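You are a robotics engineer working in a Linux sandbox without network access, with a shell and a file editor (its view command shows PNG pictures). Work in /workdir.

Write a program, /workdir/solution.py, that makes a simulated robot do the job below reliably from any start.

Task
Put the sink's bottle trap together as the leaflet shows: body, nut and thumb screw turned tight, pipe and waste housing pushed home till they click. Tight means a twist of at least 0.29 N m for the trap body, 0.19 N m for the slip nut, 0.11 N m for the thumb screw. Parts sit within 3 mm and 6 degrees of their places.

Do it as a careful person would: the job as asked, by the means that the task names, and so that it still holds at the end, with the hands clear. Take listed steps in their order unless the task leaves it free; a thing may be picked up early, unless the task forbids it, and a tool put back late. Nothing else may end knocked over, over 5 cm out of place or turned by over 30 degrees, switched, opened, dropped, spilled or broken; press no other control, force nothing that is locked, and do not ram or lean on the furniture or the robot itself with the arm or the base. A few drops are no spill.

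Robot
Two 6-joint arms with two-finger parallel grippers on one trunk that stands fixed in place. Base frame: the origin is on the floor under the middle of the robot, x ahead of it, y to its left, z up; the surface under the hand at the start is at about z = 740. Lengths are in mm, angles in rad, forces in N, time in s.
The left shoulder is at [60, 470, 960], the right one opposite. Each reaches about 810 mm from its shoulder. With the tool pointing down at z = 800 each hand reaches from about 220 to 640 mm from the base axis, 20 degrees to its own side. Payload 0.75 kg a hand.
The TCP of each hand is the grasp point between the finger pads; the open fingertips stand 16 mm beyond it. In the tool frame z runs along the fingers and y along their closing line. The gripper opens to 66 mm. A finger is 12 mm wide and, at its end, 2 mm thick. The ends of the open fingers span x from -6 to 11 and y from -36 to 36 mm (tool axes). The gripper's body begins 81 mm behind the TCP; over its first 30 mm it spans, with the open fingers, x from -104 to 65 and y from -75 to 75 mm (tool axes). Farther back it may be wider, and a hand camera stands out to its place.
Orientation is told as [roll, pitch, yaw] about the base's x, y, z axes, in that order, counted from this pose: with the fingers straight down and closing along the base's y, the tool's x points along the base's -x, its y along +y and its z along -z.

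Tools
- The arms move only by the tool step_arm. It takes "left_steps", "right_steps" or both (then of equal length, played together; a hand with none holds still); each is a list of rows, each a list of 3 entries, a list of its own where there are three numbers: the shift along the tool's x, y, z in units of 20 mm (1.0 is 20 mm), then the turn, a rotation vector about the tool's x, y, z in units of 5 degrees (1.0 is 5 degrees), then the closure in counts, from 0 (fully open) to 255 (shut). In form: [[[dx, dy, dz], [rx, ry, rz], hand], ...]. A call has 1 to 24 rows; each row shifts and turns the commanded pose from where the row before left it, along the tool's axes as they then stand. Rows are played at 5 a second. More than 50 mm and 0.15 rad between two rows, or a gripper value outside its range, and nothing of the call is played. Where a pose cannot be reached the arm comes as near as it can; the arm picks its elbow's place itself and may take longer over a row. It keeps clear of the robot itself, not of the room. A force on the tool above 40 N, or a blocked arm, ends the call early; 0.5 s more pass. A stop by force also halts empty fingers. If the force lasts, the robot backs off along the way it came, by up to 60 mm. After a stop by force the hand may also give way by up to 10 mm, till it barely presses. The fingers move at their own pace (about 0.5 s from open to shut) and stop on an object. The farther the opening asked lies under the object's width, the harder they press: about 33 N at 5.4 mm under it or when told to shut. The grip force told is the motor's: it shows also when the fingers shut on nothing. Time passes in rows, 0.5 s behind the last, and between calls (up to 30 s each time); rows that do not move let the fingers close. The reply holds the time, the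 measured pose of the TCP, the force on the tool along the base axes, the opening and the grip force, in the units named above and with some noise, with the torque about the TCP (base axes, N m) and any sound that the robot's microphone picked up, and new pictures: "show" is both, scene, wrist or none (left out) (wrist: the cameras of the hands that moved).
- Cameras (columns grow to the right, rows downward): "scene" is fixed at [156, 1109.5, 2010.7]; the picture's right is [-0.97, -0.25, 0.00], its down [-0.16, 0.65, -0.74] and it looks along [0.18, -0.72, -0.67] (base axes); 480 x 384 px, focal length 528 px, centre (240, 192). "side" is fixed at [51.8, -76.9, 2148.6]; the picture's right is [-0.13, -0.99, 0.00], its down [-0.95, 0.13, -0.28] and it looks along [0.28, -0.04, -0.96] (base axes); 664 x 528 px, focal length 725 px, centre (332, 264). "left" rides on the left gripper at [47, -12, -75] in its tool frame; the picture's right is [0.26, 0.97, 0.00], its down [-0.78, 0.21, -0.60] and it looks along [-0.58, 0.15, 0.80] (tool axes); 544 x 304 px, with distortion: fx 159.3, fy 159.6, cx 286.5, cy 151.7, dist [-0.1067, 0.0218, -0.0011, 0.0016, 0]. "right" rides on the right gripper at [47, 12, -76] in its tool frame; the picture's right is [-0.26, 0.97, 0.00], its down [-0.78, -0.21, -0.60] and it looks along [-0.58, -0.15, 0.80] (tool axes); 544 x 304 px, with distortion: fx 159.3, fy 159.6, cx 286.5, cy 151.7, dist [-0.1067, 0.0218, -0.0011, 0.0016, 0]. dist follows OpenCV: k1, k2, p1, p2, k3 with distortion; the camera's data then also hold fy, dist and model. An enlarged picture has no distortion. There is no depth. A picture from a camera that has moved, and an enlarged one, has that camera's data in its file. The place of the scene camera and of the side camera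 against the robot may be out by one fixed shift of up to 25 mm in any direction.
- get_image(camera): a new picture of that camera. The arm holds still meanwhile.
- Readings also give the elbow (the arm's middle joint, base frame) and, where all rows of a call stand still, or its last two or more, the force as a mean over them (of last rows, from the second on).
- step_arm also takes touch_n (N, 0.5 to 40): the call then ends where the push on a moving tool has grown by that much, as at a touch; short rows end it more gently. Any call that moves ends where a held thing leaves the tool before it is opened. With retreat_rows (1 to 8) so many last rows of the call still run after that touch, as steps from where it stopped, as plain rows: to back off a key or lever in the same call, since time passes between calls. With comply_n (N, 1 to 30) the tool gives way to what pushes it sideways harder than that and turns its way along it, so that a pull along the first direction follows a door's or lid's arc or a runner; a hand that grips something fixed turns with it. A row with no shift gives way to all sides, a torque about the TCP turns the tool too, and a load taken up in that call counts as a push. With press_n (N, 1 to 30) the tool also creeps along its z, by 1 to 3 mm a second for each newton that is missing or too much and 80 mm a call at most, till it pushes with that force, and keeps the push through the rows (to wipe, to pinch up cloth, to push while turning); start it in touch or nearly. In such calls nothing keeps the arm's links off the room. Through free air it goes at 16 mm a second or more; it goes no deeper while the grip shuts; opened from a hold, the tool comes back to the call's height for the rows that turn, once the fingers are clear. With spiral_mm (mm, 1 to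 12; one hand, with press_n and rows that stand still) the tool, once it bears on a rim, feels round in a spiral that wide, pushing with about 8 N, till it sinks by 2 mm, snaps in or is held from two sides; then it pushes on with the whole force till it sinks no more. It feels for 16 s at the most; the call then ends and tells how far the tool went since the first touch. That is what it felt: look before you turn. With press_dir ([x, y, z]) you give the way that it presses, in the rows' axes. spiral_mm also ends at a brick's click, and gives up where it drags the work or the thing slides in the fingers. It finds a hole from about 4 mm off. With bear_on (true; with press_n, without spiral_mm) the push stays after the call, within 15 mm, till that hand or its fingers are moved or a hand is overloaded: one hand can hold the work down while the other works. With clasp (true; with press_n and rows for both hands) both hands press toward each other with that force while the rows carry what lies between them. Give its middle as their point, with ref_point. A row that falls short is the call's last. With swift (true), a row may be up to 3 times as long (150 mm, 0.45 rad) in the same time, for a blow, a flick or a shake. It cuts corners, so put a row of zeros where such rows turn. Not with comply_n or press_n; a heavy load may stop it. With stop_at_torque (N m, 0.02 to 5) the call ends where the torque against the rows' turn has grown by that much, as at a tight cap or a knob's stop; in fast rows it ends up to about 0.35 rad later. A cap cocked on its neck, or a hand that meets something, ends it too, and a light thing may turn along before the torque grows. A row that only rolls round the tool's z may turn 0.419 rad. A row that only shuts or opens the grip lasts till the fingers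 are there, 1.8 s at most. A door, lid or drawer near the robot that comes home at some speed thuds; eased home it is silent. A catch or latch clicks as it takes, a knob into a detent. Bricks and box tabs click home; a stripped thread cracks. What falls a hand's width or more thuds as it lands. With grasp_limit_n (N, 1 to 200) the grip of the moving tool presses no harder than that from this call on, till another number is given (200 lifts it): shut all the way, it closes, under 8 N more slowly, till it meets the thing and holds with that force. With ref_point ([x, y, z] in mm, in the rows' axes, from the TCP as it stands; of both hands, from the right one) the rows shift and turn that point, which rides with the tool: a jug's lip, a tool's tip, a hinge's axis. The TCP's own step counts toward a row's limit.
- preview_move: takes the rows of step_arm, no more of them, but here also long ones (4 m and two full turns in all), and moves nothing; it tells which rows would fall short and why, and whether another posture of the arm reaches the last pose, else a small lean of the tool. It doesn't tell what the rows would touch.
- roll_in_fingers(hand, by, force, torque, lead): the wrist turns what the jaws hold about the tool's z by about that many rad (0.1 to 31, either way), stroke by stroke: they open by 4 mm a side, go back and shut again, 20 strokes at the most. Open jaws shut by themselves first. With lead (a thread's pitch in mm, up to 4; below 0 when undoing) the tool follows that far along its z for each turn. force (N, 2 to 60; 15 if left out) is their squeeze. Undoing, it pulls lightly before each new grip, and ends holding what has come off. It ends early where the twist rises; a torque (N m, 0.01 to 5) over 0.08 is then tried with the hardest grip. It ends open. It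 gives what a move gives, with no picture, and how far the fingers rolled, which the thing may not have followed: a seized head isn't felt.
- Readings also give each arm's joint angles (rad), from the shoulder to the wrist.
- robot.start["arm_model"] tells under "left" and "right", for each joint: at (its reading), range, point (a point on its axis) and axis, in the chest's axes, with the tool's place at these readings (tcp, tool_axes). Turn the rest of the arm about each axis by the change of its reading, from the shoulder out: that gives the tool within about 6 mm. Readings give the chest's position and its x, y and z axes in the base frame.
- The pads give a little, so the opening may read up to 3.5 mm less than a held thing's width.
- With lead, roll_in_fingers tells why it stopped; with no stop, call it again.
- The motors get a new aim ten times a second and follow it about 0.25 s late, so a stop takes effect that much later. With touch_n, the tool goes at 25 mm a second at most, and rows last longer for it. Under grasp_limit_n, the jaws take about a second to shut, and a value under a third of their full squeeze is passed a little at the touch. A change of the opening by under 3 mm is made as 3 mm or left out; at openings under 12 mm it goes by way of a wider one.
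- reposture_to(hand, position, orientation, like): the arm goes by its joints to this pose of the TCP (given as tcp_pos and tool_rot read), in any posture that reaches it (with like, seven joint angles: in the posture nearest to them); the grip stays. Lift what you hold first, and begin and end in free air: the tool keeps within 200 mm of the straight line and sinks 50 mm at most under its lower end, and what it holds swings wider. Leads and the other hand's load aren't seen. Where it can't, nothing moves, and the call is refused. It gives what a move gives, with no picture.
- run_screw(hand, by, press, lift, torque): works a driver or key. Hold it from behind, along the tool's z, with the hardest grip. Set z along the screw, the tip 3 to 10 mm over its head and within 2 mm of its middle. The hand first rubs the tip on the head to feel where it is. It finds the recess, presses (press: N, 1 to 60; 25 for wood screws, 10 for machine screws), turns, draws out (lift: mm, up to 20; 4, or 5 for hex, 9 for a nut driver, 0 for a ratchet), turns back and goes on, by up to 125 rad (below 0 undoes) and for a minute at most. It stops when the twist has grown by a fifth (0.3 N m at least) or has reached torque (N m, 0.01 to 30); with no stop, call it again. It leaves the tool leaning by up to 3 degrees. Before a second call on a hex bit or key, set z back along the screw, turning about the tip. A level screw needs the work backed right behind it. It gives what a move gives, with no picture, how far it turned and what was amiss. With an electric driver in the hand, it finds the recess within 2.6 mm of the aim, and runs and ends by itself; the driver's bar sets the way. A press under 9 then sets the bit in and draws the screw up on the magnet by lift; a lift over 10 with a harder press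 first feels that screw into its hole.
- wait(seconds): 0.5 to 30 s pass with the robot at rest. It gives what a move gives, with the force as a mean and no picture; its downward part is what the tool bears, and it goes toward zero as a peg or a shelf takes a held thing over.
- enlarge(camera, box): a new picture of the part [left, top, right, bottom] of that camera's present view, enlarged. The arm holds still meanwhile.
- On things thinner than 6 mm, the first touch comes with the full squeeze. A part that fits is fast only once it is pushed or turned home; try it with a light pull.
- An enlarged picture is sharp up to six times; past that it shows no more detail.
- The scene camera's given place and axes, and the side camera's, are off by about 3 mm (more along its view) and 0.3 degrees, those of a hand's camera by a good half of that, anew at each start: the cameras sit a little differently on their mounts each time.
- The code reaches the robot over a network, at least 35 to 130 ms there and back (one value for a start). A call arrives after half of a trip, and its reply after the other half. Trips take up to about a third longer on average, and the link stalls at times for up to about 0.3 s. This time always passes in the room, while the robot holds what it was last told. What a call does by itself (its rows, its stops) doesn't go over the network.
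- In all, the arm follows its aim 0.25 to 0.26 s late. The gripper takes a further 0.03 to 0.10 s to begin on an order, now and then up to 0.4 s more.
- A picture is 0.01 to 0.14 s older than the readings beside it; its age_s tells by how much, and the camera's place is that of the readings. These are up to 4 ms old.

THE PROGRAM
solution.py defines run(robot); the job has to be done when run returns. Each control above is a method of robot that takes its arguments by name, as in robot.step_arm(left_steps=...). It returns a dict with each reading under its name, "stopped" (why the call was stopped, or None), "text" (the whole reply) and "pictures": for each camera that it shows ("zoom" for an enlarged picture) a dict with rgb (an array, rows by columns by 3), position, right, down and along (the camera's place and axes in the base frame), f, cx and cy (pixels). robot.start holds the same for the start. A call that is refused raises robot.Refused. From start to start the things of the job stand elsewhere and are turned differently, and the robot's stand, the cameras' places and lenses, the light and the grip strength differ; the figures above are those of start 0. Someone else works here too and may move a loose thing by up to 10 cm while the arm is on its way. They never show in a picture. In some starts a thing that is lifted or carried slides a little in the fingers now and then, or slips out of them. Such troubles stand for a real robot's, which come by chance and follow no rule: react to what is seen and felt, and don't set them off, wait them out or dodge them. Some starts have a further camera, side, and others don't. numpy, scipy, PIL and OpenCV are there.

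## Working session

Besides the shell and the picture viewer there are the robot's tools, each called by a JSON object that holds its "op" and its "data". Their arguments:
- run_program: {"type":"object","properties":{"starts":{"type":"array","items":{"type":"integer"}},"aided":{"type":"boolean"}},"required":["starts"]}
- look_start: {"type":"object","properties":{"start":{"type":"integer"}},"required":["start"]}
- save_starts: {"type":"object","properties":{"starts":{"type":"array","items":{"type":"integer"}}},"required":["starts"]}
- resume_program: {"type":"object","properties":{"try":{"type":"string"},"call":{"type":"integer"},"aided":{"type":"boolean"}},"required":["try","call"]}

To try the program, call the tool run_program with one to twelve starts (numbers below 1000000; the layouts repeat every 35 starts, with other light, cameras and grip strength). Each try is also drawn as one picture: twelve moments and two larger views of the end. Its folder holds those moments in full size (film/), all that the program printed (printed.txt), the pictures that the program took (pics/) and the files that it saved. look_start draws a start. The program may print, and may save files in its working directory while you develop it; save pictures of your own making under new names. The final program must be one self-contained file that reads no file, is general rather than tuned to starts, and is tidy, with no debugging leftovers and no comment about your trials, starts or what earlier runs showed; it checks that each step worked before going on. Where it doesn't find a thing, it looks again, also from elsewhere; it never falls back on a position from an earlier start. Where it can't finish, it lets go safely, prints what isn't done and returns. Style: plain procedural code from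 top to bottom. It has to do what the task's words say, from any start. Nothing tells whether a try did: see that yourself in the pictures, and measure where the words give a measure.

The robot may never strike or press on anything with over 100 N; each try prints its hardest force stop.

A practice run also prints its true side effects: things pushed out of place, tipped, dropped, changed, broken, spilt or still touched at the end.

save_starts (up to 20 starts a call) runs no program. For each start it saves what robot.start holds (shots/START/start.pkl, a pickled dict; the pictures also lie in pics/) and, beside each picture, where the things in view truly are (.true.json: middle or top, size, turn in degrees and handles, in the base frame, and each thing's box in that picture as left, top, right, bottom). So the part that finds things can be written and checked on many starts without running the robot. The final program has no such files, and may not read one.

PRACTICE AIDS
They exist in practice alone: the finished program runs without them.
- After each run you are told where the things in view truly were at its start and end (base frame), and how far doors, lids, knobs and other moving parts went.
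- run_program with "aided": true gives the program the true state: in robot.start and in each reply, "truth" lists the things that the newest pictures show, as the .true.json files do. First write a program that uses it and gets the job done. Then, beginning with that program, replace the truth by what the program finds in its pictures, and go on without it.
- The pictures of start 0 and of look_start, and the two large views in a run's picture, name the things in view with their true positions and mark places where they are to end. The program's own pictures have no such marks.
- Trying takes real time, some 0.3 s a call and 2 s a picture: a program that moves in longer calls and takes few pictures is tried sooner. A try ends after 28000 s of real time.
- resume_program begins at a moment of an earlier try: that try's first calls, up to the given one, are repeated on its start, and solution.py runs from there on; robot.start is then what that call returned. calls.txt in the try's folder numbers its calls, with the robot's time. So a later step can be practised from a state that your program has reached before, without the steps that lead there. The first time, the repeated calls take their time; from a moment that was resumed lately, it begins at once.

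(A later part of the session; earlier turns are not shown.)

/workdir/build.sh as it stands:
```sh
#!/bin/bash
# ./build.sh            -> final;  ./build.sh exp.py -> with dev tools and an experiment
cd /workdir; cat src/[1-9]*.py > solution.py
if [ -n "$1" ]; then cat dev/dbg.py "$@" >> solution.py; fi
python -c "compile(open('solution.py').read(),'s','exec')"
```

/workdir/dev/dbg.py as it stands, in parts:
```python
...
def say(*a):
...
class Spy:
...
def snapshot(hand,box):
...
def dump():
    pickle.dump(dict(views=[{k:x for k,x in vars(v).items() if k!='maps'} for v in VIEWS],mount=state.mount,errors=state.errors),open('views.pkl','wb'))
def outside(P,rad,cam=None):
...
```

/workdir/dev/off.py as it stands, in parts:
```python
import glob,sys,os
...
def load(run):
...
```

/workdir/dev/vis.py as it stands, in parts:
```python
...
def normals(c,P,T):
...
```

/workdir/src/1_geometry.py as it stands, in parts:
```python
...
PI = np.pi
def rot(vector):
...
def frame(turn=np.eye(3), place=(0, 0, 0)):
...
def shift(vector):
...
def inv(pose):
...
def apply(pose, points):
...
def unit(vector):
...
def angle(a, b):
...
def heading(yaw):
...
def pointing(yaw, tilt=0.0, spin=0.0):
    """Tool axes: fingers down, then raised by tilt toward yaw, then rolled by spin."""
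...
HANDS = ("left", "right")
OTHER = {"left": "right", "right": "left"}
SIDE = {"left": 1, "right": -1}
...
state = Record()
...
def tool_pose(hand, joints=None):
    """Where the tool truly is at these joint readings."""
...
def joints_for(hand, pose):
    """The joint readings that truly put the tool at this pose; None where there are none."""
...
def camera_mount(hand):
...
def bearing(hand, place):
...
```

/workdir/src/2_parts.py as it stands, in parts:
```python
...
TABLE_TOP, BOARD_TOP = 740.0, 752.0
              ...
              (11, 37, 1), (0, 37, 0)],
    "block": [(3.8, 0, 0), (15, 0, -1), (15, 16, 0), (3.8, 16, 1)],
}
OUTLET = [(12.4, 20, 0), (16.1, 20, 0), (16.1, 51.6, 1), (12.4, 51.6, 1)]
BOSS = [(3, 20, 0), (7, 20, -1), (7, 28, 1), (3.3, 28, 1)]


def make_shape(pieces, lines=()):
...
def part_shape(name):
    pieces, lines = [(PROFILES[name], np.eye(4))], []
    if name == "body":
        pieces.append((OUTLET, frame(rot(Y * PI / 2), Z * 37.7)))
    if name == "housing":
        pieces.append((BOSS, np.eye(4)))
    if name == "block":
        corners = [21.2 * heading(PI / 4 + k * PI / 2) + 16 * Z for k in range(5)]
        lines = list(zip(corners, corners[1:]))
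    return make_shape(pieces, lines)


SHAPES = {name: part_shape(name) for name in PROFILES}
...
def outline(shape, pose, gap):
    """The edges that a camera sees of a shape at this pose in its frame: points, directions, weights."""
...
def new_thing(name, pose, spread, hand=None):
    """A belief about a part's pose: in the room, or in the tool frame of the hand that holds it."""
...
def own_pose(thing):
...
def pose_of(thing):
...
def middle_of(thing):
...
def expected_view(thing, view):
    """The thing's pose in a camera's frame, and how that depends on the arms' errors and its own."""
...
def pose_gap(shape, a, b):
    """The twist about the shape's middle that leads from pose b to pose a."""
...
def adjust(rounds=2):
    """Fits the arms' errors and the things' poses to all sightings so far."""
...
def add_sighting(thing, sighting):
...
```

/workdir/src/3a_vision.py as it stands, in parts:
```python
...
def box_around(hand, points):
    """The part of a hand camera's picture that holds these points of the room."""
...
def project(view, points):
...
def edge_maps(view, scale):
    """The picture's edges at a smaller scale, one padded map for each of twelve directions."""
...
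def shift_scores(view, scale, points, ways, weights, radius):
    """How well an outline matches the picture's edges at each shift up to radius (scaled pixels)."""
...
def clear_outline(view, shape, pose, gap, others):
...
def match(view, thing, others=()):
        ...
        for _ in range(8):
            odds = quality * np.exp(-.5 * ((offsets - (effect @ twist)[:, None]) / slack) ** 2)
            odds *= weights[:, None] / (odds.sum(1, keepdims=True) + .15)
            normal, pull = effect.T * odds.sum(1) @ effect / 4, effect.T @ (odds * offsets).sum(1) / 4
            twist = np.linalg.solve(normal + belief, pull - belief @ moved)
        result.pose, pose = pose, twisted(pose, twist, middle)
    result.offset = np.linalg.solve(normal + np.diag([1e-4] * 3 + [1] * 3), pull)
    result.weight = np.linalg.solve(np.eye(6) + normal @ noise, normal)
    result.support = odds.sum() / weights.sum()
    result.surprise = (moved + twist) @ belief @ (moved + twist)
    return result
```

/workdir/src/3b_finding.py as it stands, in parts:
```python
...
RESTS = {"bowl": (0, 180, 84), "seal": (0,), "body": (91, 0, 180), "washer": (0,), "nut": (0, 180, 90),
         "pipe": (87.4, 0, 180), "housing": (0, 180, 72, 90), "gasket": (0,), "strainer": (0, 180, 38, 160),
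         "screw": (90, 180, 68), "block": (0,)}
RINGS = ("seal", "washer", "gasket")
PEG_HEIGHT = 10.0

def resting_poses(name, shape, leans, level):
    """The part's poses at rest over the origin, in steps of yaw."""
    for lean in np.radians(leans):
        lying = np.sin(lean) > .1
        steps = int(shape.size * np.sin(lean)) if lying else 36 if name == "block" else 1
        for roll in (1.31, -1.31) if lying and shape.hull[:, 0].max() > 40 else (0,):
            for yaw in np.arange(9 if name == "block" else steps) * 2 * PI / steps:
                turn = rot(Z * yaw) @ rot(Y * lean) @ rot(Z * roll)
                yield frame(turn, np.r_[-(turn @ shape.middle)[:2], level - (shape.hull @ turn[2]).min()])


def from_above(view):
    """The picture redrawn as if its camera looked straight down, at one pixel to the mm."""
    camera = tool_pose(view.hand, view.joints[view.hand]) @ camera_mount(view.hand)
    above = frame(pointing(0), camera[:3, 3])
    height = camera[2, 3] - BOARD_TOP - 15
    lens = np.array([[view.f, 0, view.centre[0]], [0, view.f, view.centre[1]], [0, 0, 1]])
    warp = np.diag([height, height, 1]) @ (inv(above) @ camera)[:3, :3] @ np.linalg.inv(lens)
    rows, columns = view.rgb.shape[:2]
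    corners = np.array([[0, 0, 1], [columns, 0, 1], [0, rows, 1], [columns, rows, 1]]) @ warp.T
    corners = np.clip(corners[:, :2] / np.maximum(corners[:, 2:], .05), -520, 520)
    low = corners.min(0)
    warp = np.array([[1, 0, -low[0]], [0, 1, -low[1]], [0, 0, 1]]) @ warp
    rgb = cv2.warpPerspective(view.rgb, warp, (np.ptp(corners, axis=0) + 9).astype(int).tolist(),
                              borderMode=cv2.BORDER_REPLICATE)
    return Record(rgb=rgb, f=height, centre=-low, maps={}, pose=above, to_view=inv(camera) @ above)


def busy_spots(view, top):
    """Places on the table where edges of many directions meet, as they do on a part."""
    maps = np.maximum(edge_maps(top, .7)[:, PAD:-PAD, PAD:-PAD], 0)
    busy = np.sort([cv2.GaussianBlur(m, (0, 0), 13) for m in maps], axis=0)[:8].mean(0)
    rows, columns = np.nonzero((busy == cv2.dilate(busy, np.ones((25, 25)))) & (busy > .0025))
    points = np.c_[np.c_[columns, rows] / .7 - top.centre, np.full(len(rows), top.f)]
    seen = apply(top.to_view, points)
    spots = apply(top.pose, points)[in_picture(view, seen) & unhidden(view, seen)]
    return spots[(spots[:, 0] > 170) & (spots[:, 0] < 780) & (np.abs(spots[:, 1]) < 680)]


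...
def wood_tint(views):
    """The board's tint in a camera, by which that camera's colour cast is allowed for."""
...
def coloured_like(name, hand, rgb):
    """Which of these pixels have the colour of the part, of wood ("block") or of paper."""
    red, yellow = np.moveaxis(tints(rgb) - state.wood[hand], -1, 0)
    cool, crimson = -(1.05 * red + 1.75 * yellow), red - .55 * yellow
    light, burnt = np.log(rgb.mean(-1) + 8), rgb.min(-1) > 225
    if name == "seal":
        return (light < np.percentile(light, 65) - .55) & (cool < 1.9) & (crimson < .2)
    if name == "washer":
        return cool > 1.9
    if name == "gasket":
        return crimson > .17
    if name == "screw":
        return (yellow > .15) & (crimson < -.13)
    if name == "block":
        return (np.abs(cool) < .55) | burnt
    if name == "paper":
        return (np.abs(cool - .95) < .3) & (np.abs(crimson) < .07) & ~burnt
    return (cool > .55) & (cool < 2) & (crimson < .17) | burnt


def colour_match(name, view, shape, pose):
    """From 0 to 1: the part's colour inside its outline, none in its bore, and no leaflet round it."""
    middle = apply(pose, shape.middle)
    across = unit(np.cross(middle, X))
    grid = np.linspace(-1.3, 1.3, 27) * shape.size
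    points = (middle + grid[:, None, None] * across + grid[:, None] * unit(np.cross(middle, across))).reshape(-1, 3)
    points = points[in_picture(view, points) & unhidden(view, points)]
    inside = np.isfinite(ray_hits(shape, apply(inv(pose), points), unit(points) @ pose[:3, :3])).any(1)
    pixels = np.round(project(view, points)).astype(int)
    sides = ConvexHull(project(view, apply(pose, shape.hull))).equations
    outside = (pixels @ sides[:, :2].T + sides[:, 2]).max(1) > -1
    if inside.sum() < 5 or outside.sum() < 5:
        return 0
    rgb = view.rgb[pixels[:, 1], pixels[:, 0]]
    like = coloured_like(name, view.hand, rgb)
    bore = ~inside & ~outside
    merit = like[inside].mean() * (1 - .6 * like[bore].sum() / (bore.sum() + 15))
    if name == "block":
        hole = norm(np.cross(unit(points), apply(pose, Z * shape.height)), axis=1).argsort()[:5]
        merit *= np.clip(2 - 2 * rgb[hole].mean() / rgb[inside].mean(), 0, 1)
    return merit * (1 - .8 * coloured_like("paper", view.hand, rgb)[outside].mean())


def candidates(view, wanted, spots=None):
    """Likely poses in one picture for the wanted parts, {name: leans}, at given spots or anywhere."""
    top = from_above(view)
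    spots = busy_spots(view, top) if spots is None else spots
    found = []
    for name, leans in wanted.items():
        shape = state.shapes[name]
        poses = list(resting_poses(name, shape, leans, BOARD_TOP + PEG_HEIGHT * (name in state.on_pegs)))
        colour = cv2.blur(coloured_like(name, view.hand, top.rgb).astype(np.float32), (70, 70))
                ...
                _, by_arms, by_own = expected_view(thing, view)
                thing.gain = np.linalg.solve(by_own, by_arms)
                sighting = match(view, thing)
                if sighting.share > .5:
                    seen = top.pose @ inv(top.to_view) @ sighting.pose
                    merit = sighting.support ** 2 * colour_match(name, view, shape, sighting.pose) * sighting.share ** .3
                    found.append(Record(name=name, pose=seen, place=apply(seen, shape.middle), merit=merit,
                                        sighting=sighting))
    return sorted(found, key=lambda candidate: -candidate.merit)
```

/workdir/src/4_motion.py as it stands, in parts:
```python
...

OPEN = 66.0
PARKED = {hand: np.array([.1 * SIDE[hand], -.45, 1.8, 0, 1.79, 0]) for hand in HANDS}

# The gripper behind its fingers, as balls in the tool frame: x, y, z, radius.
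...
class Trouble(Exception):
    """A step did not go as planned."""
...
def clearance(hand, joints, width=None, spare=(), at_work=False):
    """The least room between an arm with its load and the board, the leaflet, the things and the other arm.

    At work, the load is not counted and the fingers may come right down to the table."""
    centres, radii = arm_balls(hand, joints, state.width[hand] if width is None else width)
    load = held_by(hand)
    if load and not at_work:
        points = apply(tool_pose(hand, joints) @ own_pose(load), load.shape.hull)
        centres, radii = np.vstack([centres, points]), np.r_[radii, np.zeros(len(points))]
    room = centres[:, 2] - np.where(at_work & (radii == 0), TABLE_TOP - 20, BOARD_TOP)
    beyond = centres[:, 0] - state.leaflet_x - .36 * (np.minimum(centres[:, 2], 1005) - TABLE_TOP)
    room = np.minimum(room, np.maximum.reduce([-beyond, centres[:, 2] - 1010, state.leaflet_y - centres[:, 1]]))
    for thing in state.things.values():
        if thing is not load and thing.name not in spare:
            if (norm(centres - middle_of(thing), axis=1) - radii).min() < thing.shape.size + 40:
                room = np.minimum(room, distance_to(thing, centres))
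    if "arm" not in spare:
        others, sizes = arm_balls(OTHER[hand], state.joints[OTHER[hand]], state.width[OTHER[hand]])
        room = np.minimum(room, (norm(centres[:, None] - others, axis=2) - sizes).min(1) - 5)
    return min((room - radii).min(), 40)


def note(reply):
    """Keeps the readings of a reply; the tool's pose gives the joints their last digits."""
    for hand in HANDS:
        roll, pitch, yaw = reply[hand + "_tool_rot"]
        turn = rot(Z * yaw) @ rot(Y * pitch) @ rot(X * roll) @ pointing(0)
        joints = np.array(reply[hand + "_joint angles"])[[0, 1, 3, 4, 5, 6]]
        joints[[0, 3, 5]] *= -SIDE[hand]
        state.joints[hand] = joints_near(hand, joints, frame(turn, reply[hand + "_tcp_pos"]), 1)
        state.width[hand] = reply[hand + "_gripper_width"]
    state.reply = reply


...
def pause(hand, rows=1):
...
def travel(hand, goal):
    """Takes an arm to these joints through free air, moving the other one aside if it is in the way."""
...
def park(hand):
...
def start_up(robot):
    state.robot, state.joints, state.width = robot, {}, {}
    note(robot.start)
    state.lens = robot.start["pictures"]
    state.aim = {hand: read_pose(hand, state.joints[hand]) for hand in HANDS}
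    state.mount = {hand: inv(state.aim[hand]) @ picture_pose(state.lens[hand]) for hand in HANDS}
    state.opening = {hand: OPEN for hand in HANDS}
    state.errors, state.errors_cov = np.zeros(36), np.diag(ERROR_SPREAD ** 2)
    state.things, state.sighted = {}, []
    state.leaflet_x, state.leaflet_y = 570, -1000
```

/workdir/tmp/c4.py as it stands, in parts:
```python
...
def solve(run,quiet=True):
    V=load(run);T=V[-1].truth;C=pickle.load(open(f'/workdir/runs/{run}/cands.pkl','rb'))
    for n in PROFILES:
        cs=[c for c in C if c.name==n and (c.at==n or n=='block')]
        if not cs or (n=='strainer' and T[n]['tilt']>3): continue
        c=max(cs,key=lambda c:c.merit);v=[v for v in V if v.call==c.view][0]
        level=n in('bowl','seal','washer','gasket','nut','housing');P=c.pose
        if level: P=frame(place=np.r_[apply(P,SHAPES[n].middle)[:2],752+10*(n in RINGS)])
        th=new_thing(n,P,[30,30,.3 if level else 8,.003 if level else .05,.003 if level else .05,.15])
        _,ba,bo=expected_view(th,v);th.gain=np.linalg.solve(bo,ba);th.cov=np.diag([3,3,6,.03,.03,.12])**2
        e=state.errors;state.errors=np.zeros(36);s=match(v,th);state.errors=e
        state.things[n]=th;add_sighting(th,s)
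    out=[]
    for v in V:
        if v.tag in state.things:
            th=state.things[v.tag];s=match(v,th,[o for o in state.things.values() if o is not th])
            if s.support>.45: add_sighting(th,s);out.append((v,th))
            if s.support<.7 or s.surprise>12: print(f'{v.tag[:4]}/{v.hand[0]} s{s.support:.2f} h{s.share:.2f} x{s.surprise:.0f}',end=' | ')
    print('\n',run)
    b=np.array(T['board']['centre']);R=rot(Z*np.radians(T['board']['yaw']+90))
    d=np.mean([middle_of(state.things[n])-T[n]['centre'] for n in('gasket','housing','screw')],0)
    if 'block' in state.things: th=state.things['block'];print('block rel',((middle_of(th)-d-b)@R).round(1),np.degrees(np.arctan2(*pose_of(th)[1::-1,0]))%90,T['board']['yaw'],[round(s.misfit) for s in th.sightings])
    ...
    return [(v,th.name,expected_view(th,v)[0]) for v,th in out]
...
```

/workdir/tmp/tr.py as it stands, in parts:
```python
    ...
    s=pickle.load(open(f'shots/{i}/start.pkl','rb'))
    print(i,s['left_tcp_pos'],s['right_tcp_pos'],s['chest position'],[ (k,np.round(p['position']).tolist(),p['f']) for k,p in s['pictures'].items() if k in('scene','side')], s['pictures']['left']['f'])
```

```bash
cd /workdir && export OMP_NUM_THREADS=1 && cat > src/5_looking.py <<'E'
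# ---------------------------------------------------------------- looking

# Views of a part: the turn of the line of sight from the arm's bearing, its tilt and the hand's roll.
VIEWS_ROUND = ((0, .3, 0), (.6, .7, 1.3), (-.6, .7, -1.3), (0, .1, -2.5), (1.3, .9, 0), (-1.3, .9, 0), (PI, .3, 2.3))
NUDGED = [5, 5, 1, .02, .02, .1]
SLID = [2, 1, 3, .04, .12, .08]


def viewing_pose(hand, target, distance, yaw, tilt, spin, inward=.15):
    """The tool pose from which its camera sees the target past the fingers, looking along yaw and tilt."""
    camera = camera_mount(hand)[:3, 3]
    sight = unit(Z - inward * unit(camera * [1, 1, 0]))
    turn = pointing(yaw, tilt, spin) @ rot(unit(np.cross(sight, Z)) * angle(sight, Z))
    return frame(turn, target - turn @ (camera + distance * sight))


def nearer_hand(place):
    return "left" if place[1] > 0 else "right"


def overview(hand, place):
    """A picture from high above of about 450 by 230 mm of the table round a place."""
    target = np.r_[place[:2], BOARD_TOP]
    for tilt in np.arange(0, 1, .1):
        yaw = bearing(hand, target)
        joints = joints_for(hand, viewing_pose(hand, target, 400, yaw, tilt, yaw + .26 * SIDE[hand], .06))
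        if joints is not None and clearance(hand, joints, spare=["arm"]) > 30:
            travel(hand, joints)
            return snapshot(hand, [170, 0, 404, 131])
    raise Trouble("a part of the table cannot be seen from above")


def face(hand, target, wish, distance=180):
    """Brings the hand's camera to the free place nearest to the wished view of a point."""
    offsets = sorted(itertools.product(range(-4, 5), range(-3, 5), range(-3, 4), range(4)), key=norm)
    for offset in offsets:
        turn, tilt, spin, farther = np.r_[wish, distance] + np.multiply(offset, [.3, .15, .5, 25])
        joints = joints_for(hand, viewing_pose(hand, target, farther, bearing(hand, target) + turn, tilt, spin))
        if joints is not None and clearance(hand, joints, spare=["arm"]) > 28:
            return travel(hand, joints)
    raise Trouble("a part cannot be looked at closely")


def picture_of(hand, place, radius):
    return snapshot(hand, box_around(hand, place + radius * np.vstack([np.eye(3), -np.eye(3)])))


def picture_with(hand, names, margin=10):
    points = np.vstack([apply(pose_of(state.things[name]), state.things[name].shape.hull) for name in names])
    return snapshot(hand, box_around(hand, np.vstack([points + margin * way for way in (X, -X, Y, -Y)])))


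def loosen(name, spread):
    """Starts a new belief about a thing that may have been moved by about this much."""
    thing = state.things[name]
    state.things[name] = new_thing(name, own_pose(thing), spread, thing.hand)


def fits(sighting):
    return sighting.support > .62 and sighting.share > .2 and sighting.surprise < 30


def sight(view, name, spread=None):
    """Tells whether the picture shows the thing where it is believed, or within spread; keeps what it shows."""
    thing = state.things[name]
    others = [other for other in state.things.values() if other is not thing]
    sighting = match(view, thing, others)
    if spread is not None:
        moved = new_thing(name, own_pose(thing), spread, thing.hand)
        second = match(view, moved, others)
        if fits(second) and (not fits(sighting) or second.support > sighting.support + .03):
            thing, sighting = moved, second
    if fits(sighting):
        state.things[name] = thing
        add_sighting(thing, sighting)
    return fits(sighting)


def set_level(thing):
    """A part found standing on the board or the table stands level there, which tells the arms' tilt."""
    pose = own_pose(thing)
    for level in [BOARD_TOP + PEG_HEIGHT] if thing.name in state.on_pegs else [BOARD_TOP, TABLE_TOP]:
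        if angle(pose[:3, 2], Z) < .05 and abs(pose[2, 3] - level) < (15 if thing.name in state.on_pegs else 4):
            upright = frame(rot(np.cross(pose[:3, 2], Z)) @ pose[:3, :3], np.r_[pose[:2, 3], level])
            thing.guess, thing.pivot = upright, apply(upright, thing.shape.middle)
            thing.twist, thing.spread = pose_gap(thing.shape, pose, upright), np.array([30, 30, .5, .01, .01, .2])
            adjust()


def identify(hand, place, names, views=2):
    """Looks closely at a place from several sides and keeps whichever of these parts lies there."""
    face(hand, place, VIEWS_ROUND[0], 150 + max(state.shapes[name].size for name in names))
    view = picture_of(hand, place, 35 + max(state.shapes[name].size for name in names))
    spots = [place + 25 * heading(k * PI / 2) for k in range(4)] if views > 2 else [place]
    for leans in (RESTS, dict.fromkeys(names, range(0, 181, 15))):
        found = [c for c in candidates(view, {name: leans[name] for name in names}, spots)
                 if c.merit > .2 and c.sighting.support > .67 and (views > 2 or is_vacant(c))]
        if found:
            break
    else:
        return False
    best = max(found, key=lambda c: c.merit * c.sighting.support ** 6)
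    thing = state.things[best.name] = new_thing(best.name, best.pose, [30, 30, 30, .3, .3, .3])
    add_sighting(thing, best.sighting)
    for wish in VIEWS_ROUND[1:] if len(state.things) % 2 else VIEWS_ROUND[2:0:-1] + VIEWS_ROUND[3:]:
        face(hand, middle_of(thing), wish)
        sight(picture_with(hand, [best.name], 25 if views > 2 else 10), best.name)
        if len(thing.sightings) >= views:
            break
    if len(thing.sightings) < 2:
        state.sighted.pop()
        del state.things[best.name]
        adjust()
        return False
    set_level(thing)
    return True


def is_vacant(candidate):
    """Whether a part could rest at the candidate's pose, in front of the leaflet and not inside another."""
    lowest = apply(candidate.pose, state.shapes[candidate.name].hull)[:, 2].min()
    x, y, _ = candidate.place
    return (TABLE_TOP - 12 < lowest < BOARD_TOP + 20 and (x < state.leaflet_x + 20 or y < state.leaflet_y)
            and all(norm((middle_of(thing) - candidate.place)[:2]) > 25 for thing in state.things.values()
                    if thing.name in RESTS))


def pick_out(views, names, rests, close_views=2):
    """Goes to the likeliest places in these pictures, best first, till all these parts are identified."""
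    wanted = {name: RESTS[name][:rests] for name in names if name not in state.things}
    found = [c for view in views for c in candidates(view, wanted)]
    tried = []
    for c in sorted(found, key=lambda c: -c.merit):
        missing = [name for name in names if name not in state.things]
        if (c.name in missing and c.merit > .08 and len(tried) < 3 + len(wanted) and (close_views > 2 or is_vacant(c))
                and all(norm((c.place - place)[:2]) > 20 for place in tried)):
            tried.append(c.place)
            identify(c.sighting.hand if close_views > 2 else nearer_hand(c.place), c.place, missing, close_views)
    return all(name in state.things for name in names)


def sweep(hand, offset=0):
    """Overviews of this hand's half of the table."""
    near, far = (40, 300) if hand == "left" else (-170, -430)
    return [overview(hand, np.array(place) + offset) for place in ((330, far), (490, far), (490, near), (330, near))]


def search(names, rests=None, close_views=2, hands=HANDS):
    """Sweeps the table from changing places till these parts are found."""
    for offset in ((-50, 60), (60, -70), (0, 130)):
        if all(name in state.things for name in names):
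            return
        pick_out([view for hand in hands for view in sweep(hand, offset)], names, rests, close_views)
    missing = [name for name in names if name not in state.things]
    if missing:
        raise Trouble("cannot find the " + " and the ".join(missing))


def find_again(name):
    """Looks for a part that is not where it was believed: first round that place, then everywhere."""
    state.on_pegs.discard(name)
    if name in state.things:
        place = middle_of(state.things.pop(name))
        if pick_out([overview(nearer_hand(place), place + 60 * way * X) for way in (-1, 1)], [name], None):
            return
    search([name])


def locate_board():
    """Places the board, its pegs and its block by the rings on the pegs."""
    known = np.array([FIXTURES[name + " peg"] for name in RINGS])
    seen = np.array([middle_of(state.things[name])[:2] for name in RINGS])
    pairs = sorted(itertools.combinations(range(3), 2), key=lambda p: -norm(known[p[0]] - known[p[1]]))
    for i, j in pairs:
        along = (seen[i] - seen[j]) / (known[i] - known[j])[1]
        if abs(norm(along) - 1) < .03 and abs(along[0]) < .1:
            break
    turn = rot(Z * np.arctan2(-along[0], along[1]))
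    state.board = frame(turn, np.r_[seen[i] - turn[:2, :2] @ known[i], BOARD_TOP])
    state.leaflet_x, state.leaflet_y = state.board[:2, 3] + [190, -80]
    for name, place in FIXTURES.items():
        state.things[name] = new_thing(name, state.board @ shift([*place, 0]), [5, 5, 1, .005, .005, .03])


def survey():
    """Learns each arm's errors on a coloured ring, then finds the board and all the other parts."""
    views = {}
    for hand in HANDS:
        park(hand)
    for hand, ring in (("left", "washer"), ("right", "gasket")):
        views[hand] = sweep(hand)
        state.wood[hand] = wood_tint(views[hand])
        pick_out(views[hand], [ring], 1, len(VIEWS_ROUND))
        search([ring], 1, len(VIEWS_ROUND), [hand])
    state.leaflet_x, state.leaflet_y = middle_of(state.things["gasket"])[:2] + [250, 50]
    pick_out(views["left"] + views["right"], list(RESTS), 1)
    search(list(RESTS))
    far_hand = OTHER[state.things["bowl"].sightings[0].hand]
    for wish in VIEWS_ROUND[:2]:
        face(far_hand, middle_of(state.things["bowl"]), wish)
        sight(picture_with(far_hand, ["bowl"], 20), "bowl")
    locate_board()


E
python - <<'E'
s=open('/workdir/src/2_parts.py').read()
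s=s.replace('''(3.8, 16, 1)],
}''','''(3.8, 16, 1)],
    **{ring + " peg": [(0, 0, 0), (radius, 0, 0), (radius, 15, 1), (0, 15, 0)]
       for ring, radius in (("seal", 23), ("washer", 14.4), ("gasket", 20))},
}
FIXTURES = {"seal peg": (-60, 130), "washer peg": (-60, 220), "gasket peg": (-60, -130), "block": (-10, -310)}
BOARD_HALF = np.array([170, 380])''').replace("(3.8, 0, 0), (15, 0, -1), (15, 16, 0), (3.8, 16, 1)","(3.7, 0, 0), (15, 0, -1), (15, 16, 0), (3.7, 16, 1)")
open('/workdir/src/2_parts.py','w').write(s)
s=open('/workdir/src/3b_finding.py').read()
s=s.replace(''', "block": (0,)}''','}').replace('''if lying else 36 if name == "block" else 1''','if lying else 1').replace('9 if name == "block" else steps','steps').replace("def resting_poses(name, shape","def resting_poses(shape").replace("resting_poses(name, shape","resting_poses(shape")
s=s.replace('''    if name == "block":
        return (np.abs(cool) < .55) | burnt
''','').replace(''', of wood ("block") or''',' or')
i=s.index('    if name == "block":');j=s.index('    return merit * (1')
s=s[:i]+s[j:]
s=s.replace('''    return sorted(found, key''','''    view.maps = {}
    return sorted(found, key''')
open('/workdir/src/3b_finding.py','w').write(s)
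s=open('/workdir/src/4_motion.py').read()
s=s.replace("state.things, state.sighted = {}, []","state.things, state.sighted, state.wood = {}, [], {}\n    state.shapes, state.on_pegs = dict(SHAPES), set(RINGS)")
s=s.replace("np.where(at_work & (radii == 0), TABLE_TOP - 20, BOARD_TOP)","(np.where(radii == 0, TABLE_TOP - 50, BOARD_TOP) if at_work else TRAVEL_FLOOR)")
s=s.replace("OPEN = 66.0\n","OPEN = 66.0\nTRAVEL_FLOOR = BOARD_TOP + 43\n")
open('/workdir/src/4_motion.py','w').write(s)
E
cat >> dev/dbg.py <<'E'
def _dots(view,shape,pose):
    try: view.__dict__.setdefault('dots',[]).append(project(view,clear_outline(view,shape,pose,1.5,())[0]))
    except Exception: pass
def desc(n):
    t=state.things[n];P=pose_of(t);s=f"{n} at {P[:3,3].round(1)} tilt {np.degrees(angle(P[:3,2],Z)):.1f}"
    if t.hand: O=own_pose(t);s+=f" in hand {O[:3,3].round(1)} axis {(O[:3,2]*57.3).round(1)}"
    return s
_match=match;LAST=[]
def match(view,thing,others=()):
    s=_match(view,thing,others);LAST.append(s);del LAST[:-2];return s
_sight=sight
def sight(view,name,spread=None):
    del LAST[:];old=state.things[name];ok=_sight(view,name,spread);view.tag+=' '+name+('' if ok else '?');t=state.things[name]
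    _dots(view,t.shape,t.sightings[-1].pose if ok else LAST[-1].pose)
    say(f"#{view.call} {view.hand[0]} sight {'ok' if ok else 'FAIL'}{' new' if t is not old else ''}",' '.join(f's{s.support:.2f} h{s.share:.2f} x{s.surprise:.0f}' for s in LAST),desc(name));return ok
_identify=identify
def identify(hand,place,names,*a):
    before=set(state.things);ok=_identify(hand,place,names,*a);say(f'#{CALLS[0]} identify',place.round(),set(state.things)-before or 'NOTHING');return ok
def checkpoint(tag):
    say(f'== checkpoint {tag} call {CALLS[0]} t {state.reply["time"]}')
    pickle.dump(({k:v for k,v in vars(state).items() if k not in('robot',)},CALLS[0],TRUTH),open(f'cp_{tag}.pkl','wb'))
def restore(robot):
    """Loads the checkpoint whose readings match this start, if any."""
    import glob
    if robot.start['time']==0: start_up(Spy(robot));return False
    for f in sorted(glob.glob('/workdir/runs/*/cp_*.pkl'),reverse=True):
        o=open(os.path.dirname(f)+'/o.txt').read();tag=os.path.basename(f)[3:-4]
        t=[float(l.split()[-1]) for l in o.split('\n') if l.startswith(f'== checkpoint {tag} ')]
        if not t or abs(t[-1]-robot.start['time'])>40: continue
        d,c,T=pickle.load(open(f,'rb'))
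        if all(norm(np.subtract(d['reply'][h+'_tcp_pos'],robot.start[h+'_tcp_pos']))<.35 for h in HANDS):
            vars(state).update(d);CALLS[0]=c;TRUTH.update(T);state.robot=Spy(robot);note(robot.start);say('restored',f);return True
    raise RuntimeError('no checkpoint %s %s'%(robot.start['time'],robot.start['left_tcp_pos']))
E
cat > dev/e2.py <<'E'
def run(robot):
    restore(robot);t0=time.process_time()
    try:
        survey();pause('left');checkpoint('survey')
        for n in state.things: say(desc(n))
        say(time.process_time()-t0)
    except Exception: say(traceback.format_exc());print('EXC')
    finally: dump()
E
./build.sh dev/e2.py
```

```text
(no output)
```

{"op": "run_program", "data": {"starts": [0,4,8]}}

```text
start 0: the program ran to its end; ended at 195 s after 89 calls; force stops 0; side effects: none; picture: runs/015_start0/film.png
truly, at the start (base frame, mm): trap bowl middle [441.0, -137.0, 773.0], turned -108.0 degrees; bowl seal middle [396.0, -16.0, 763.0], turned -90.0 degrees; pipe washer middle [396.0, 74.0, 765.0], turned -90.0 degrees; waste gasket middle [397.0, -276.0, 764.0], turned -90.0 degrees; waste strainer middle [350.0, -445.0, 758.0], turned -138.0 degrees; trap body middle [540.0, -26.0, 777.0], turned 26.0 degrees; slip nut middle [563.0, 165.0, 761.0], turned 123.0 degrees; inlet pipe middle [547.0, -156.0, 770.0], turned 149.0 degrees; waste housing middle [552.0, -381.0, 771.0], turned 104.0 degrees; thumb screw middle [532.0, -473.0, 764.0], turned -20.0 degrees; trap board middle [456.0, -146.0, 754.0], turned -90.0 degrees
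truly, at the end (base frame, mm): trap bowl middle [441.0, -137.0, 773.0], turned -108.0 degrees; bowl seal middle [396.0, -16.0, 763.0], turned -90.0 degrees; pipe washer middle [396.0, 74.0, 765.0], turned -90.0 degrees; waste gasket middle [397.0, -276.0, 764.0], turned -90.0 degrees; waste strainer middle [350.0, -445.0, 758.0], turned -138.0 degrees; trap body middle [540.0, -26.0, 777.0], turned 26.0 degrees; slip nut middle [563.0, 165.0, 761.0], turned 123.0 degrees; inlet pipe middle [547.0, -156.0, 770.0], turned 149.0 degrees; waste housing middle [552.0, -381.0, 771.0], turned 104.0 degrees; thumb screw middle [532.0, -473.0, 764.0], turned -20.0 degrees; trap board middle [456.0, -146.0, 754.0], turned -90.0 degrees

start 4: the program ran to its end; ended at 193 s after 86 calls; force stops 0; side effects: none; picture: runs/015_start4/film.png
truly, at the start (base frame, mm): trap bowl middle [388.0, -85.0, 773.0], turned 127.0 degrees; bowl seal middle [383.0, 30.0, 763.0], turned -91.0 degrees; pipe washer middle [384.0, 120.0, 765.0], turned -91.0 degrees; waste gasket middle [381.0, -230.0, 764.0], turned -91.0 degrees; waste strainer middle [391.0, -487.0, 755.0], turned 168.0 degrees; trap body middle [522.0, -4.0, 777.0], turned -162.0 degrees; slip nut middle [421.0, 197.0, 761.0], turned 7.0 degrees; inlet pipe middle [527.0, -155.0, 770.0], turned 135.0 degrees; waste housing middle [545.0, -349.0, 771.0], turned -13.0 degrees; thumb screw middle [460.0, -445.0, 764.0], turned 166.0 degrees; trap board middle [442.0, -101.0, 754.0], turned -91.0 degrees; trap leaflet middle [766.0, 60.0, 873.0], turned -89.0 degrees
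truly, at the end (base frame, mm): trap bowl middle [388.0, -85.0, 773.0], turned 127.0 degrees; bowl seal middle [383.0, 30.0, 763.0], turned -91.0 degrees; pipe washer middle [384.0, 120.0, 765.0], turned -91.0 degrees; waste gasket middle [381.0, -230.0, 764.0], turned -91.0 degrees; waste strainer middle [391.0, -487.0, 755.0], turned 168.0 degrees; trap body middle [522.0, -4.0, 777.0], turned -162.0 degrees; slip nut middle [421.0, 197.0, 761.0], turned 7.0 degrees; inlet pipe middle [527.0, -155.0, 770.0], turned 135.0 degrees; waste housing middle [545.0, -349.0, 771.0], turned -13.0 degrees; thumb screw middle [460.0, -445.0, 764.0], turned 166.0 degrees; trap board middle [442.0, -101.0, 754.0], turned -91.0 degrees

start 8: the program ran to its end; ended at 245 s after 107 calls; force stops 0; side effects: none; picture: runs/015_start8/film.png
truly, at the start (base frame, mm): trap bowl middle [434.0, -14.0, 773.0], turned -167.0 degrees; bowl seal middle [385.0, 164.0, 763.0], turned -90.0 degrees; pipe washer middle [385.0, 254.0, 765.0], turned -90.0 degrees; waste gasket middle [384.0, -96.0, 764.0], turned -90.0 degrees; waste strainer middle [518.0, -277.0, 758.0], turned 25.0 degrees; trap body middle [558.0, 146.0, 777.0], turned 110.0 degrees; slip nut middle [392.0, 343.0, 761.0], turned -164.0 degrees; inlet pipe middle [581.0, -93.0, 770.0], turned 97.0 degrees; waste housing middle [334.0, -281.0, 771.0], turned 172.0 degrees; thumb screw middle [331.0, -204.0, 764.0], turned -61.0 degrees; trap board middle [444.0, 34.0, 754.0], turned -90.0 degrees
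truly, at the end (base frame, mm): trap bowl middle [434.0, -14.0, 773.0], turned -167.0 degrees; bowl seal middle [385.0, 164.0, 763.0], turned -90.0 degrees; pipe washer middle [385.0, 254.0, 765.0], turned -90.0 degrees; waste gasket middle [384.0, -96.0, 764.0], turned -90.0 degrees; waste strainer middle [518.0, -277.0, 758.0], turned 25.0 degrees; trap body middle [558.0, 146.0, 777.0], turned 110.0 degrees; slip nut middle [392.0, 343.0, 761.0], turned -164.0 degrees; inlet pipe middle [581.0, -93.0, 770.0], turned 97.0 degrees; waste housing middle [334.0, -281.0, 771.0], turned 172.0 degrees; thumb screw middle [331.0, -204.0, 764.0], turned -61.0 degrees; trap board middle [444.0, 34.0, 754.0], turned -90.0 degrees
```

```bash
cd /workdir; cat runs/015_start4/o.txt; for s in 0 8; do echo; grep -E 'identify|FAIL|check|Error|Trouble' runs/015_start$s/o.txt; done
```

```text
#14 l sight ok s0.81 h1.00 x1 washer at [386.4 119.1 761.1] tilt 0.4
#16 l sight ok s0.83 h1.00 x1 washer at [387.  118.2 761.5] tilt 0.4
#18 l sight ok s0.82 h1.00 x0 washer at [387.  118.  761.6] tilt 0.4
#20 l sight ok s0.83 h1.00 x0 washer at [387.2 117.7 761.2] tilt 0.5
#23 l sight ok s0.85 h1.00 x0 washer at [387.2 117.8 761.5] tilt 0.5
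#25 l sight ok s0.83 h1.00 x2 washer at [387.5 117.4 764. ] tilt 0.5
#25 identify [389. 129. 760.] {'washer'}
#37 r sight ok s0.80 h1.00 x3 gasket at [ 374.7 -228.4  756.3] tilt 1.0
#39 r sight ok s0.82 h1.00 x0 gasket at [ 374.4 -228.5  756. ] tilt 0.5
#42 r sight ok s0.82 h1.00 x1 gasket at [ 374.3 -228.5  757. ] tilt 0.7
#44 r sight ok s0.77 h1.00 x8 gasket at [ 374.1 -228.6  757.6] tilt 0.4
#47 r sight ok s0.76 h1.00 x5 gasket at [ 374.7 -228.2  761.3] tilt 0.3
#49 r sight ok s0.85 h1.00 x1 gasket at [ 374.1 -228.7  760.4] tilt 0.3
#49 identify [ 393. -227.  760.] {'gasket'}
#53 l sight ok s0.80 h1.00 x2 seal at [384.7  27.2 762.5] tilt 0.4
#53 identify [386.  26. 756.] {'seal'}
#57 r sight ok s0.84 h1.00 x2 pipe at [ 485.8 -176.9  766.8] tilt 87.0
#57 identify [ 519. -152.  768.] {'pipe'}
#61 r sight ok s0.80 h1.00 x2 body at [536.9 -33.8 779.9] tilt 91.2
#61 identify [534.  -3. 784.] {'body'}
#65 l sight ok s0.83 h1.00 x2 nut at [423.7 194.5 752.3] tilt 0.1
#65 identify [423. 193. 763.] {'nut'}
#69 r sight ok s0.63 h1.00 x3 screw at [ 447.8 -434.5  782.7] tilt 146.9
#69 identify [ 453. -442.  760.] {'screw'}
#73 r sight ok s0.81 h1.00 x2 bowl at [380.4 -83.2 750.3] tilt 0.5
#73 identify [381. -81. 772.] {'bowl'}
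#77 r sight ok s0.82 h1.00 x1 housing at [ 538.4 -344.6  752.2] tilt 0.7
#77 identify [ 539. -347.  773.] {'housing'}
#81 r sight ok s0.73 h1.00 x6 strainer at [ 384.9 -479.4  750.2] tilt 39.1
#81 identify [ 385. -495.  758.] {'strainer'}
#83 l sight ok s0.80 h1.00 x1 bowl at [386.5 -87.9 751.9] tilt 0.1
#85 l sight ok s0.80 h1.00 x0 bowl at [386.4 -87.8 751.9] tilt 0.1
== checkpoint survey call 86 t 192.9
washer at [384.2 117.3 761.7] tilt 0.1
gasket at [ 377.4 -232.6  762.1] tilt 0.2
seal at [382.3  27.4 762. ] tilt 0.1
pipe at [ 490.4 -183.7  767.4] tilt 86.9
body at [543.9 -41.3 781.4] tilt 90.9
nut at [421.8 194.3 752.1] tilt 0.1
screw at [ 448.1 -440.7  781.5] tilt 146.7
bowl at [386.4 -87.8 751.9] tilt 0.1
housing at [ 540.7 -352.8  752.1] tilt 0.2
strainer at [ 385.2 -484.8  750.2] tilt 39.1
seal peg at [382.5  27.4 752. ] tilt 0.0
washer peg at [384.2 117.3 752. ] tilt 0.0
gasket peg at [ 377.4 -232.6  752. ] tilt 0.0
block at [ 423.9 -413.5  752. ] tilt 0.0
55.076279097

#26 identify [408.  80. 764.] {'washer'}
#51 identify [ 410. -280.  763.] {'gasket'}
#56 identify [390. -11. 754.] {'seal'}
#60 identify [ 540. -153.  769.] {'pipe'}
#64 identify [521. -30. 783.] {'body'}
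#68 identify [ 345. -442.  755.] {'strainer'}
#72 identify [559. 155. 762.] {'nut'}
#76 identify [ 434. -134.  775.] {'bowl'}
#80 identify [ 528. -471.  758.] {'screw'}
#84 identify [ 546. -378.  774.] {'housing'}
== checkpoint survey call 89 t 195.3

#25 identify [392. 251. 763.] {'washer'}
#50 identify [364. -86. 771.] {'gasket'}
#55 identify [552. 128. 783.] {'body'}
#59 r sight FAIL s0.39 h1.00 x2 nut at [ 282.2 -230.2  776. ] tilt 90.5
#61 r sight FAIL s0.75 h1.00 x56 nut at [ 282.2 -230.2  776. ] tilt 90.5
#64 r sight FAIL s0.74 h1.00 x52 nut at [ 282.2 -230.2  776. ] tilt 90.5
#66 r sight FAIL s0.29 h1.00 x1 nut at [ 282.2 -230.2  776. ] tilt 90.5
#69 r sight FAIL s0.34 h0.96 x2 nut at [ 282.2 -230.2  776. ] tilt 90.5
#72 r sight FAIL s0.57 h1.00 x28 nut at [ 282.2 -230.2  776. ] tilt 90.5
#72 identify [ 320. -212.  760.] NOTHING
#77 identify [ 592. -106.  768.] {'pipe'}
#81 identify [ 528. -290.  755.] {'strainer'}
#85 identify [ 341. -214.  759.] {'screw'}
#89 identify [385. 337. 762.] {'nut'}
#93 identify [378. 159. 759.] {'seal'}
#97 identify [ 340. -290.  774.] {'housing'}
#101 identify [446. -27. 775.] {'bowl'}
== checkpoint survey call 107 t 244.8
```

```bash
cd /workdir && python tmp/sv.py runs/015_start4 '#(67|69) ' 2 0.8 && cp tmp/m1.png tmp/m2.png && python tmp/sv.py runs/015_start8 '#(57|59|61) ' 3 0.8 && python tmp/mont.py tmp/m3.png 1 1 tmp/m2.png tmp/m1.png
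```

```text
(no output)
```

View /workdir/tmp/m3.png

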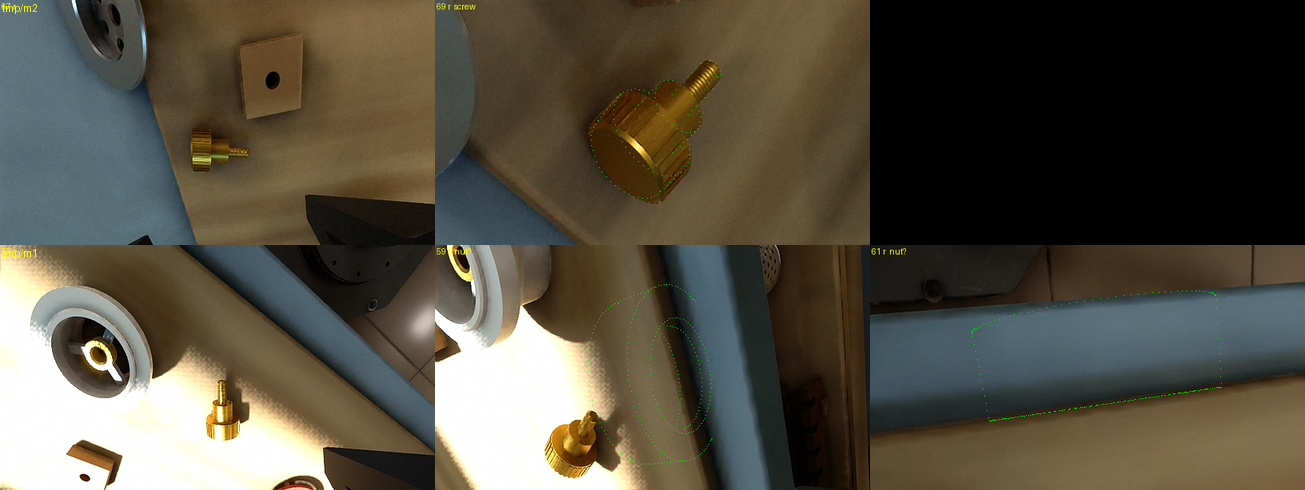

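```bash
cd /workdir && export OMP_NUM_THREADS=1 && python - <<'E'
s=open('src/3a_vision.py').read()
s=s.replace('''    result.support = odds.sum() / weights.sum()
''','''    by_direction = np.linalg.solve(normals.T * weights @ normals + np.eye(2), normals.T * odds.sum(1) @ normals)
    result.support = min(odds.sum() / weights.sum(), np.linalg.eigvals(by_direction).real.min() + .1)
''')
open('src/3a_vision.py','w').write(s)
s=open('src/3b_finding.py').read()
s=s.replace("at one pixel to the mm","at two pixels to the mm").replace("np.diag([height, height, 1])","np.diag([2 * height, 2 * height, 1])").replace("-520, 520","-1000, 1000").replace("f=height, centre","f=2 * height, centre")
s=s.replace("edge_maps(top, .7)","edge_maps(top, .35)").replace("np.c_[np.c_[columns, rows] / .7 - top.centre, np.full(len(rows), top.f)]","np.c_[np.c_[columns, rows] / .35 - top.centre, np.full(len(rows), top.f)] / 2")
i=s.index('def resting_poses');j=s.index('def from_above')
s=s[:i]+'''def resting_poses(shape, lean, level):
    """The part's poses at rest over the origin, in steps of yaw."""
    steps = max(1, int(max(shape.size, 32) * np.sin(lean)))
    for roll in (1.31, -1.31) if steps > 1 and shape.hull[:, 0].max() > 40 else (0,):
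        for yaw in np.arange(steps) * 2 * PI / steps:
            turn = rot(Z * yaw) @ rot(Y * lean) @ rot(Z * roll)
            yield frame(turn, np.r_[-(turn @ shape.middle)[:2], level - (shape.hull @ turn[2]).min()])


'''+s[j:]
i=s.index('def candidates')
s=s[:i]+'''def best_rests(top, name, lean, spot):
    """The few resting poses near a spot whose outlines match the edges best, with their scores."""
    shape = state.shapes[name]
    scale, radius = (.35, 26) if shape.size > 25 else (.6, 40)
    scored = []
    for pose in resting_poses(shape, np.radians(lean), BOARD_TOP + PEG_HEIGHT * (name in state.on_pegs)):
        pose = inv(top.pose) @ shift(spot * [1, 1, 0]) @ pose
        scores = shift_scores(top, scale, *outline(shape, pose, shape.size / 10), radius)
        row, column = np.unravel_index(scores.argmax(), scores.shape)
        scored.append((scores.max(), shift(np.r_[column - radius, row - radius, 0] / (2 * scale)) @ pose))
    return sorted(scored, key=lambda pair: -pair[0])[:3]


def candidates(view, wanted, spots=None):
    """Likely poses in one picture for the wanted parts, {name: leans}, at given spots or anywhere."""
    top = from_above(view)
    spots = busy_spots(view, top) if spots is None else spots
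    found = []
    for name, leans in wanted.items():
        shape = state.shapes[name]
        colour = cv2.blur(coloured_like(name, view.hand, top.rgb[::4, ::4]).astype(np.float32), (35, 35))
        bests = []
        for spot, lean in itertools.product(spots, leans):
            pixel = project(top, apply(inv(top.pose), spot)).astype(int) // 4
            column, row = np.clip(pixel, 0, np.array(colour.shape[::-1]) - 1)
            if colour[row, column] > (.15 if shape.size > 40 else .015):
                bests += [(score * colour_match(name, view, shape, top.to_view @ pose), top.pose @ pose)
                          for score, pose in best_rests(top, name, lean, spot)]
        for score, pose in sorted(bests, key=lambda pair: -pair[0])[:5 + len(leans) // 3]:
            sway = .03 if len(leans) < 5 else .1
            thing = new_thing(name, pose, [3, 3, 6, sway, sway, .12])
            _, by_arms, by_own = expected_view(thing, view)
            thing.gain = np.linalg.solve(by_own, by_arms)
            sighting = match(view, thing) if score > .03 else None
            if sighting and sighting.share > .5:
                seen = top.pose @ inv(top.to_view) @ sighting.pose
                merit = sighting.support ** 2 * colour_match(name, view, shape, sighting.pose) * sighting.share ** .3
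                found.append(Record(name=name, pose=seen, place=apply(seen, shape.middle), merit=merit, sighting=sighting))
    view.maps = {}
    return sorted(found, key=lambda candidate: -candidate.merit)


'''
open('src/3b_finding.py','w').write(s)
s=open('dev/dbg.py').read()
s=s.replace("errors=state.errors),open","errors=state.errors,wood=state.wood,cov=state.errors_cov),open")
open('dev/dbg.py','w').write(s)
E
cat > tmp/c9.py <<'E'
exec(open('/workdir/dev/off.py').read())
def loadcp(run,tag='survey'):
    V=load(run);vars(state).update(pickle.load(open(f'/workdir/runs/{run}/cp_{tag}.pkl','rb'))[0]);return V
for run,call,place in(('015_start4',67,[453,-442,760.]),('015_start8',57,[320,-212,760.])):
    V=loadcp(run);v=[v for v in V if v.call==call][0]
    C=candidates(v,RESTS,[np.array(place)])
    print(' | '.join(f'{c.name[:4]} m{c.merit:.2f} s{c.sighting.support:.2f} z{c.pose[2,3]:.0f} t{np.degrees(angle(c.pose[:3,2],Z)):.0f}' for c in C[:5]))
for run in('015_start0','015_start4','015_start8'):
    V=loadcp(run);S=[v for v in V if abs(v.f-V[0].f)<25 and tool_pose(v.hand,v.joints[v.hand])[2,3]>1000];t0=time.time()
    C=sorted([c for v in S for c in candidates(v,{n:RESTS[n][:1] for n in RESTS})],key=lambda c:-c.merit);print(run,len(S),time.time()-t0)
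    for n in RESTS:
        a=[c for c in C if c.name==n and norm((c.place-middle_of(state.things[n]))[:2])<12];b=[c for c in C if c.name==n and norm((c.place-middle_of(state.things[n]))[:2])>=25]
        print(f'  {n:8}',[f'{c.merit:.2f} dz{(c.place-middle_of(state.things[n]))[2]:.0f}' for c in a[:1]],[f'{c.merit:.2f} {c.place.round()}' for c in b[:1]],end='\n' if n in('seal','washer','pipe','gasket','screw') else '')
E
ulimit -v 3000000; timeout 500 python tmp/c9.py
```

```text
scre m0.51 s0.79 z763 t91 | scre m0.50 s0.78 z762 t91 | scre m0.31 s0.65 z752 t68 | scre m0.26 s0.63 z753 t69 | scre m0.23 s0.64 z745 t71
scre m0.46 s0.79 z762 t90 | scre m0.46 s0.79 z762 t90 | scre m0.28 s0.66 z790 t176 | scre m0.21 s0.62 z750 t68 | scre m0.12 s0.68 z744 t69
015_start0 8 28.449278354644775
  bowl     ['0.53 dz1'] ['0.28 [ 549. -384.  781.]']  seal     ['0.63 dz-8'] ['0.09 [ 439. -147.  758.]']
  body     ['0.59 dz3'] ['0.13 [248.  74. 781.]']  washer   ['0.54 dz-2'] []
  nut      ['0.55 dz1'] ['0.45 [ 547. -386.  794.]']  pipe     ['0.61 dz0'] ['0.16 [542. -31. 764.]']
  housing  ['0.36 dz3'] ['0.23 [ 440. -145.  766.]']  gasket   ['0.66 dz-1'] []
  strainer ['0.55 dz-4'] ['0.43 [ 549. -385.  785.]']  screw    ['0.46 dz-6'] ['0.08 [ 559. -403.  763.]']
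015_start4 8 32.69510889053345
  bowl     ['0.45 dz-0'] ['0.34 [ 541. -353.  778.]']  seal     ['0.61 dz-8'] ['0.17 [ 375. -486.  769.]']
  body     ['0.59 dz2'] ['0.24 [217. 456. 773.]']  washer   ['0.56 dz-3'] []
  nut      ['0.57 dz1'] ['0.42 [ 540. -356.  790.]']  pipe     ['0.60 dz-1'] ['0.37 [672. 224. 774.]']
  housing  ['0.38 dz1'] ['0.22 [386. -84. 762.]']  gasket   ['0.69 dz-2'] ['0.09 [384.  27. 761.]']
  strainer ['0.26 dz3'] ['0.51 [ 541. -354.  782.]']  screw    ['0.56 dz-7'] ['0.33 [ 720. -103.  766.]']
015_start8 8 34.555219888687134
  bowl     ['0.27 dz1'] ['0.35 [ 522. -277.  749.]']  seal     ['0.48 dz-4'] ['0.15 [543. 160. 756.]']
  body     ['0.62 dz2'] ['0.19 [ 276. -384.  794.]']  washer   ['0.59 dz-5'] []
  nut      ['0.53 dz-1'] ['0.39 [ 336. -280.  788.]']  pipe     ['0.57 dz-2'] ['0.29 [ 358. -576.  777.]']
  housing  ['0.34 dz2'] ['0.24 [ 521. -276.  747.]']  gasket   ['0.68 dz0'] []
  strainer ['0.55 dz-3'] ['0.42 [ 333. -283.  785.]']  screw    ['0.62 dz-3'] ['0.08 [ 337. -286.  767.]']
```

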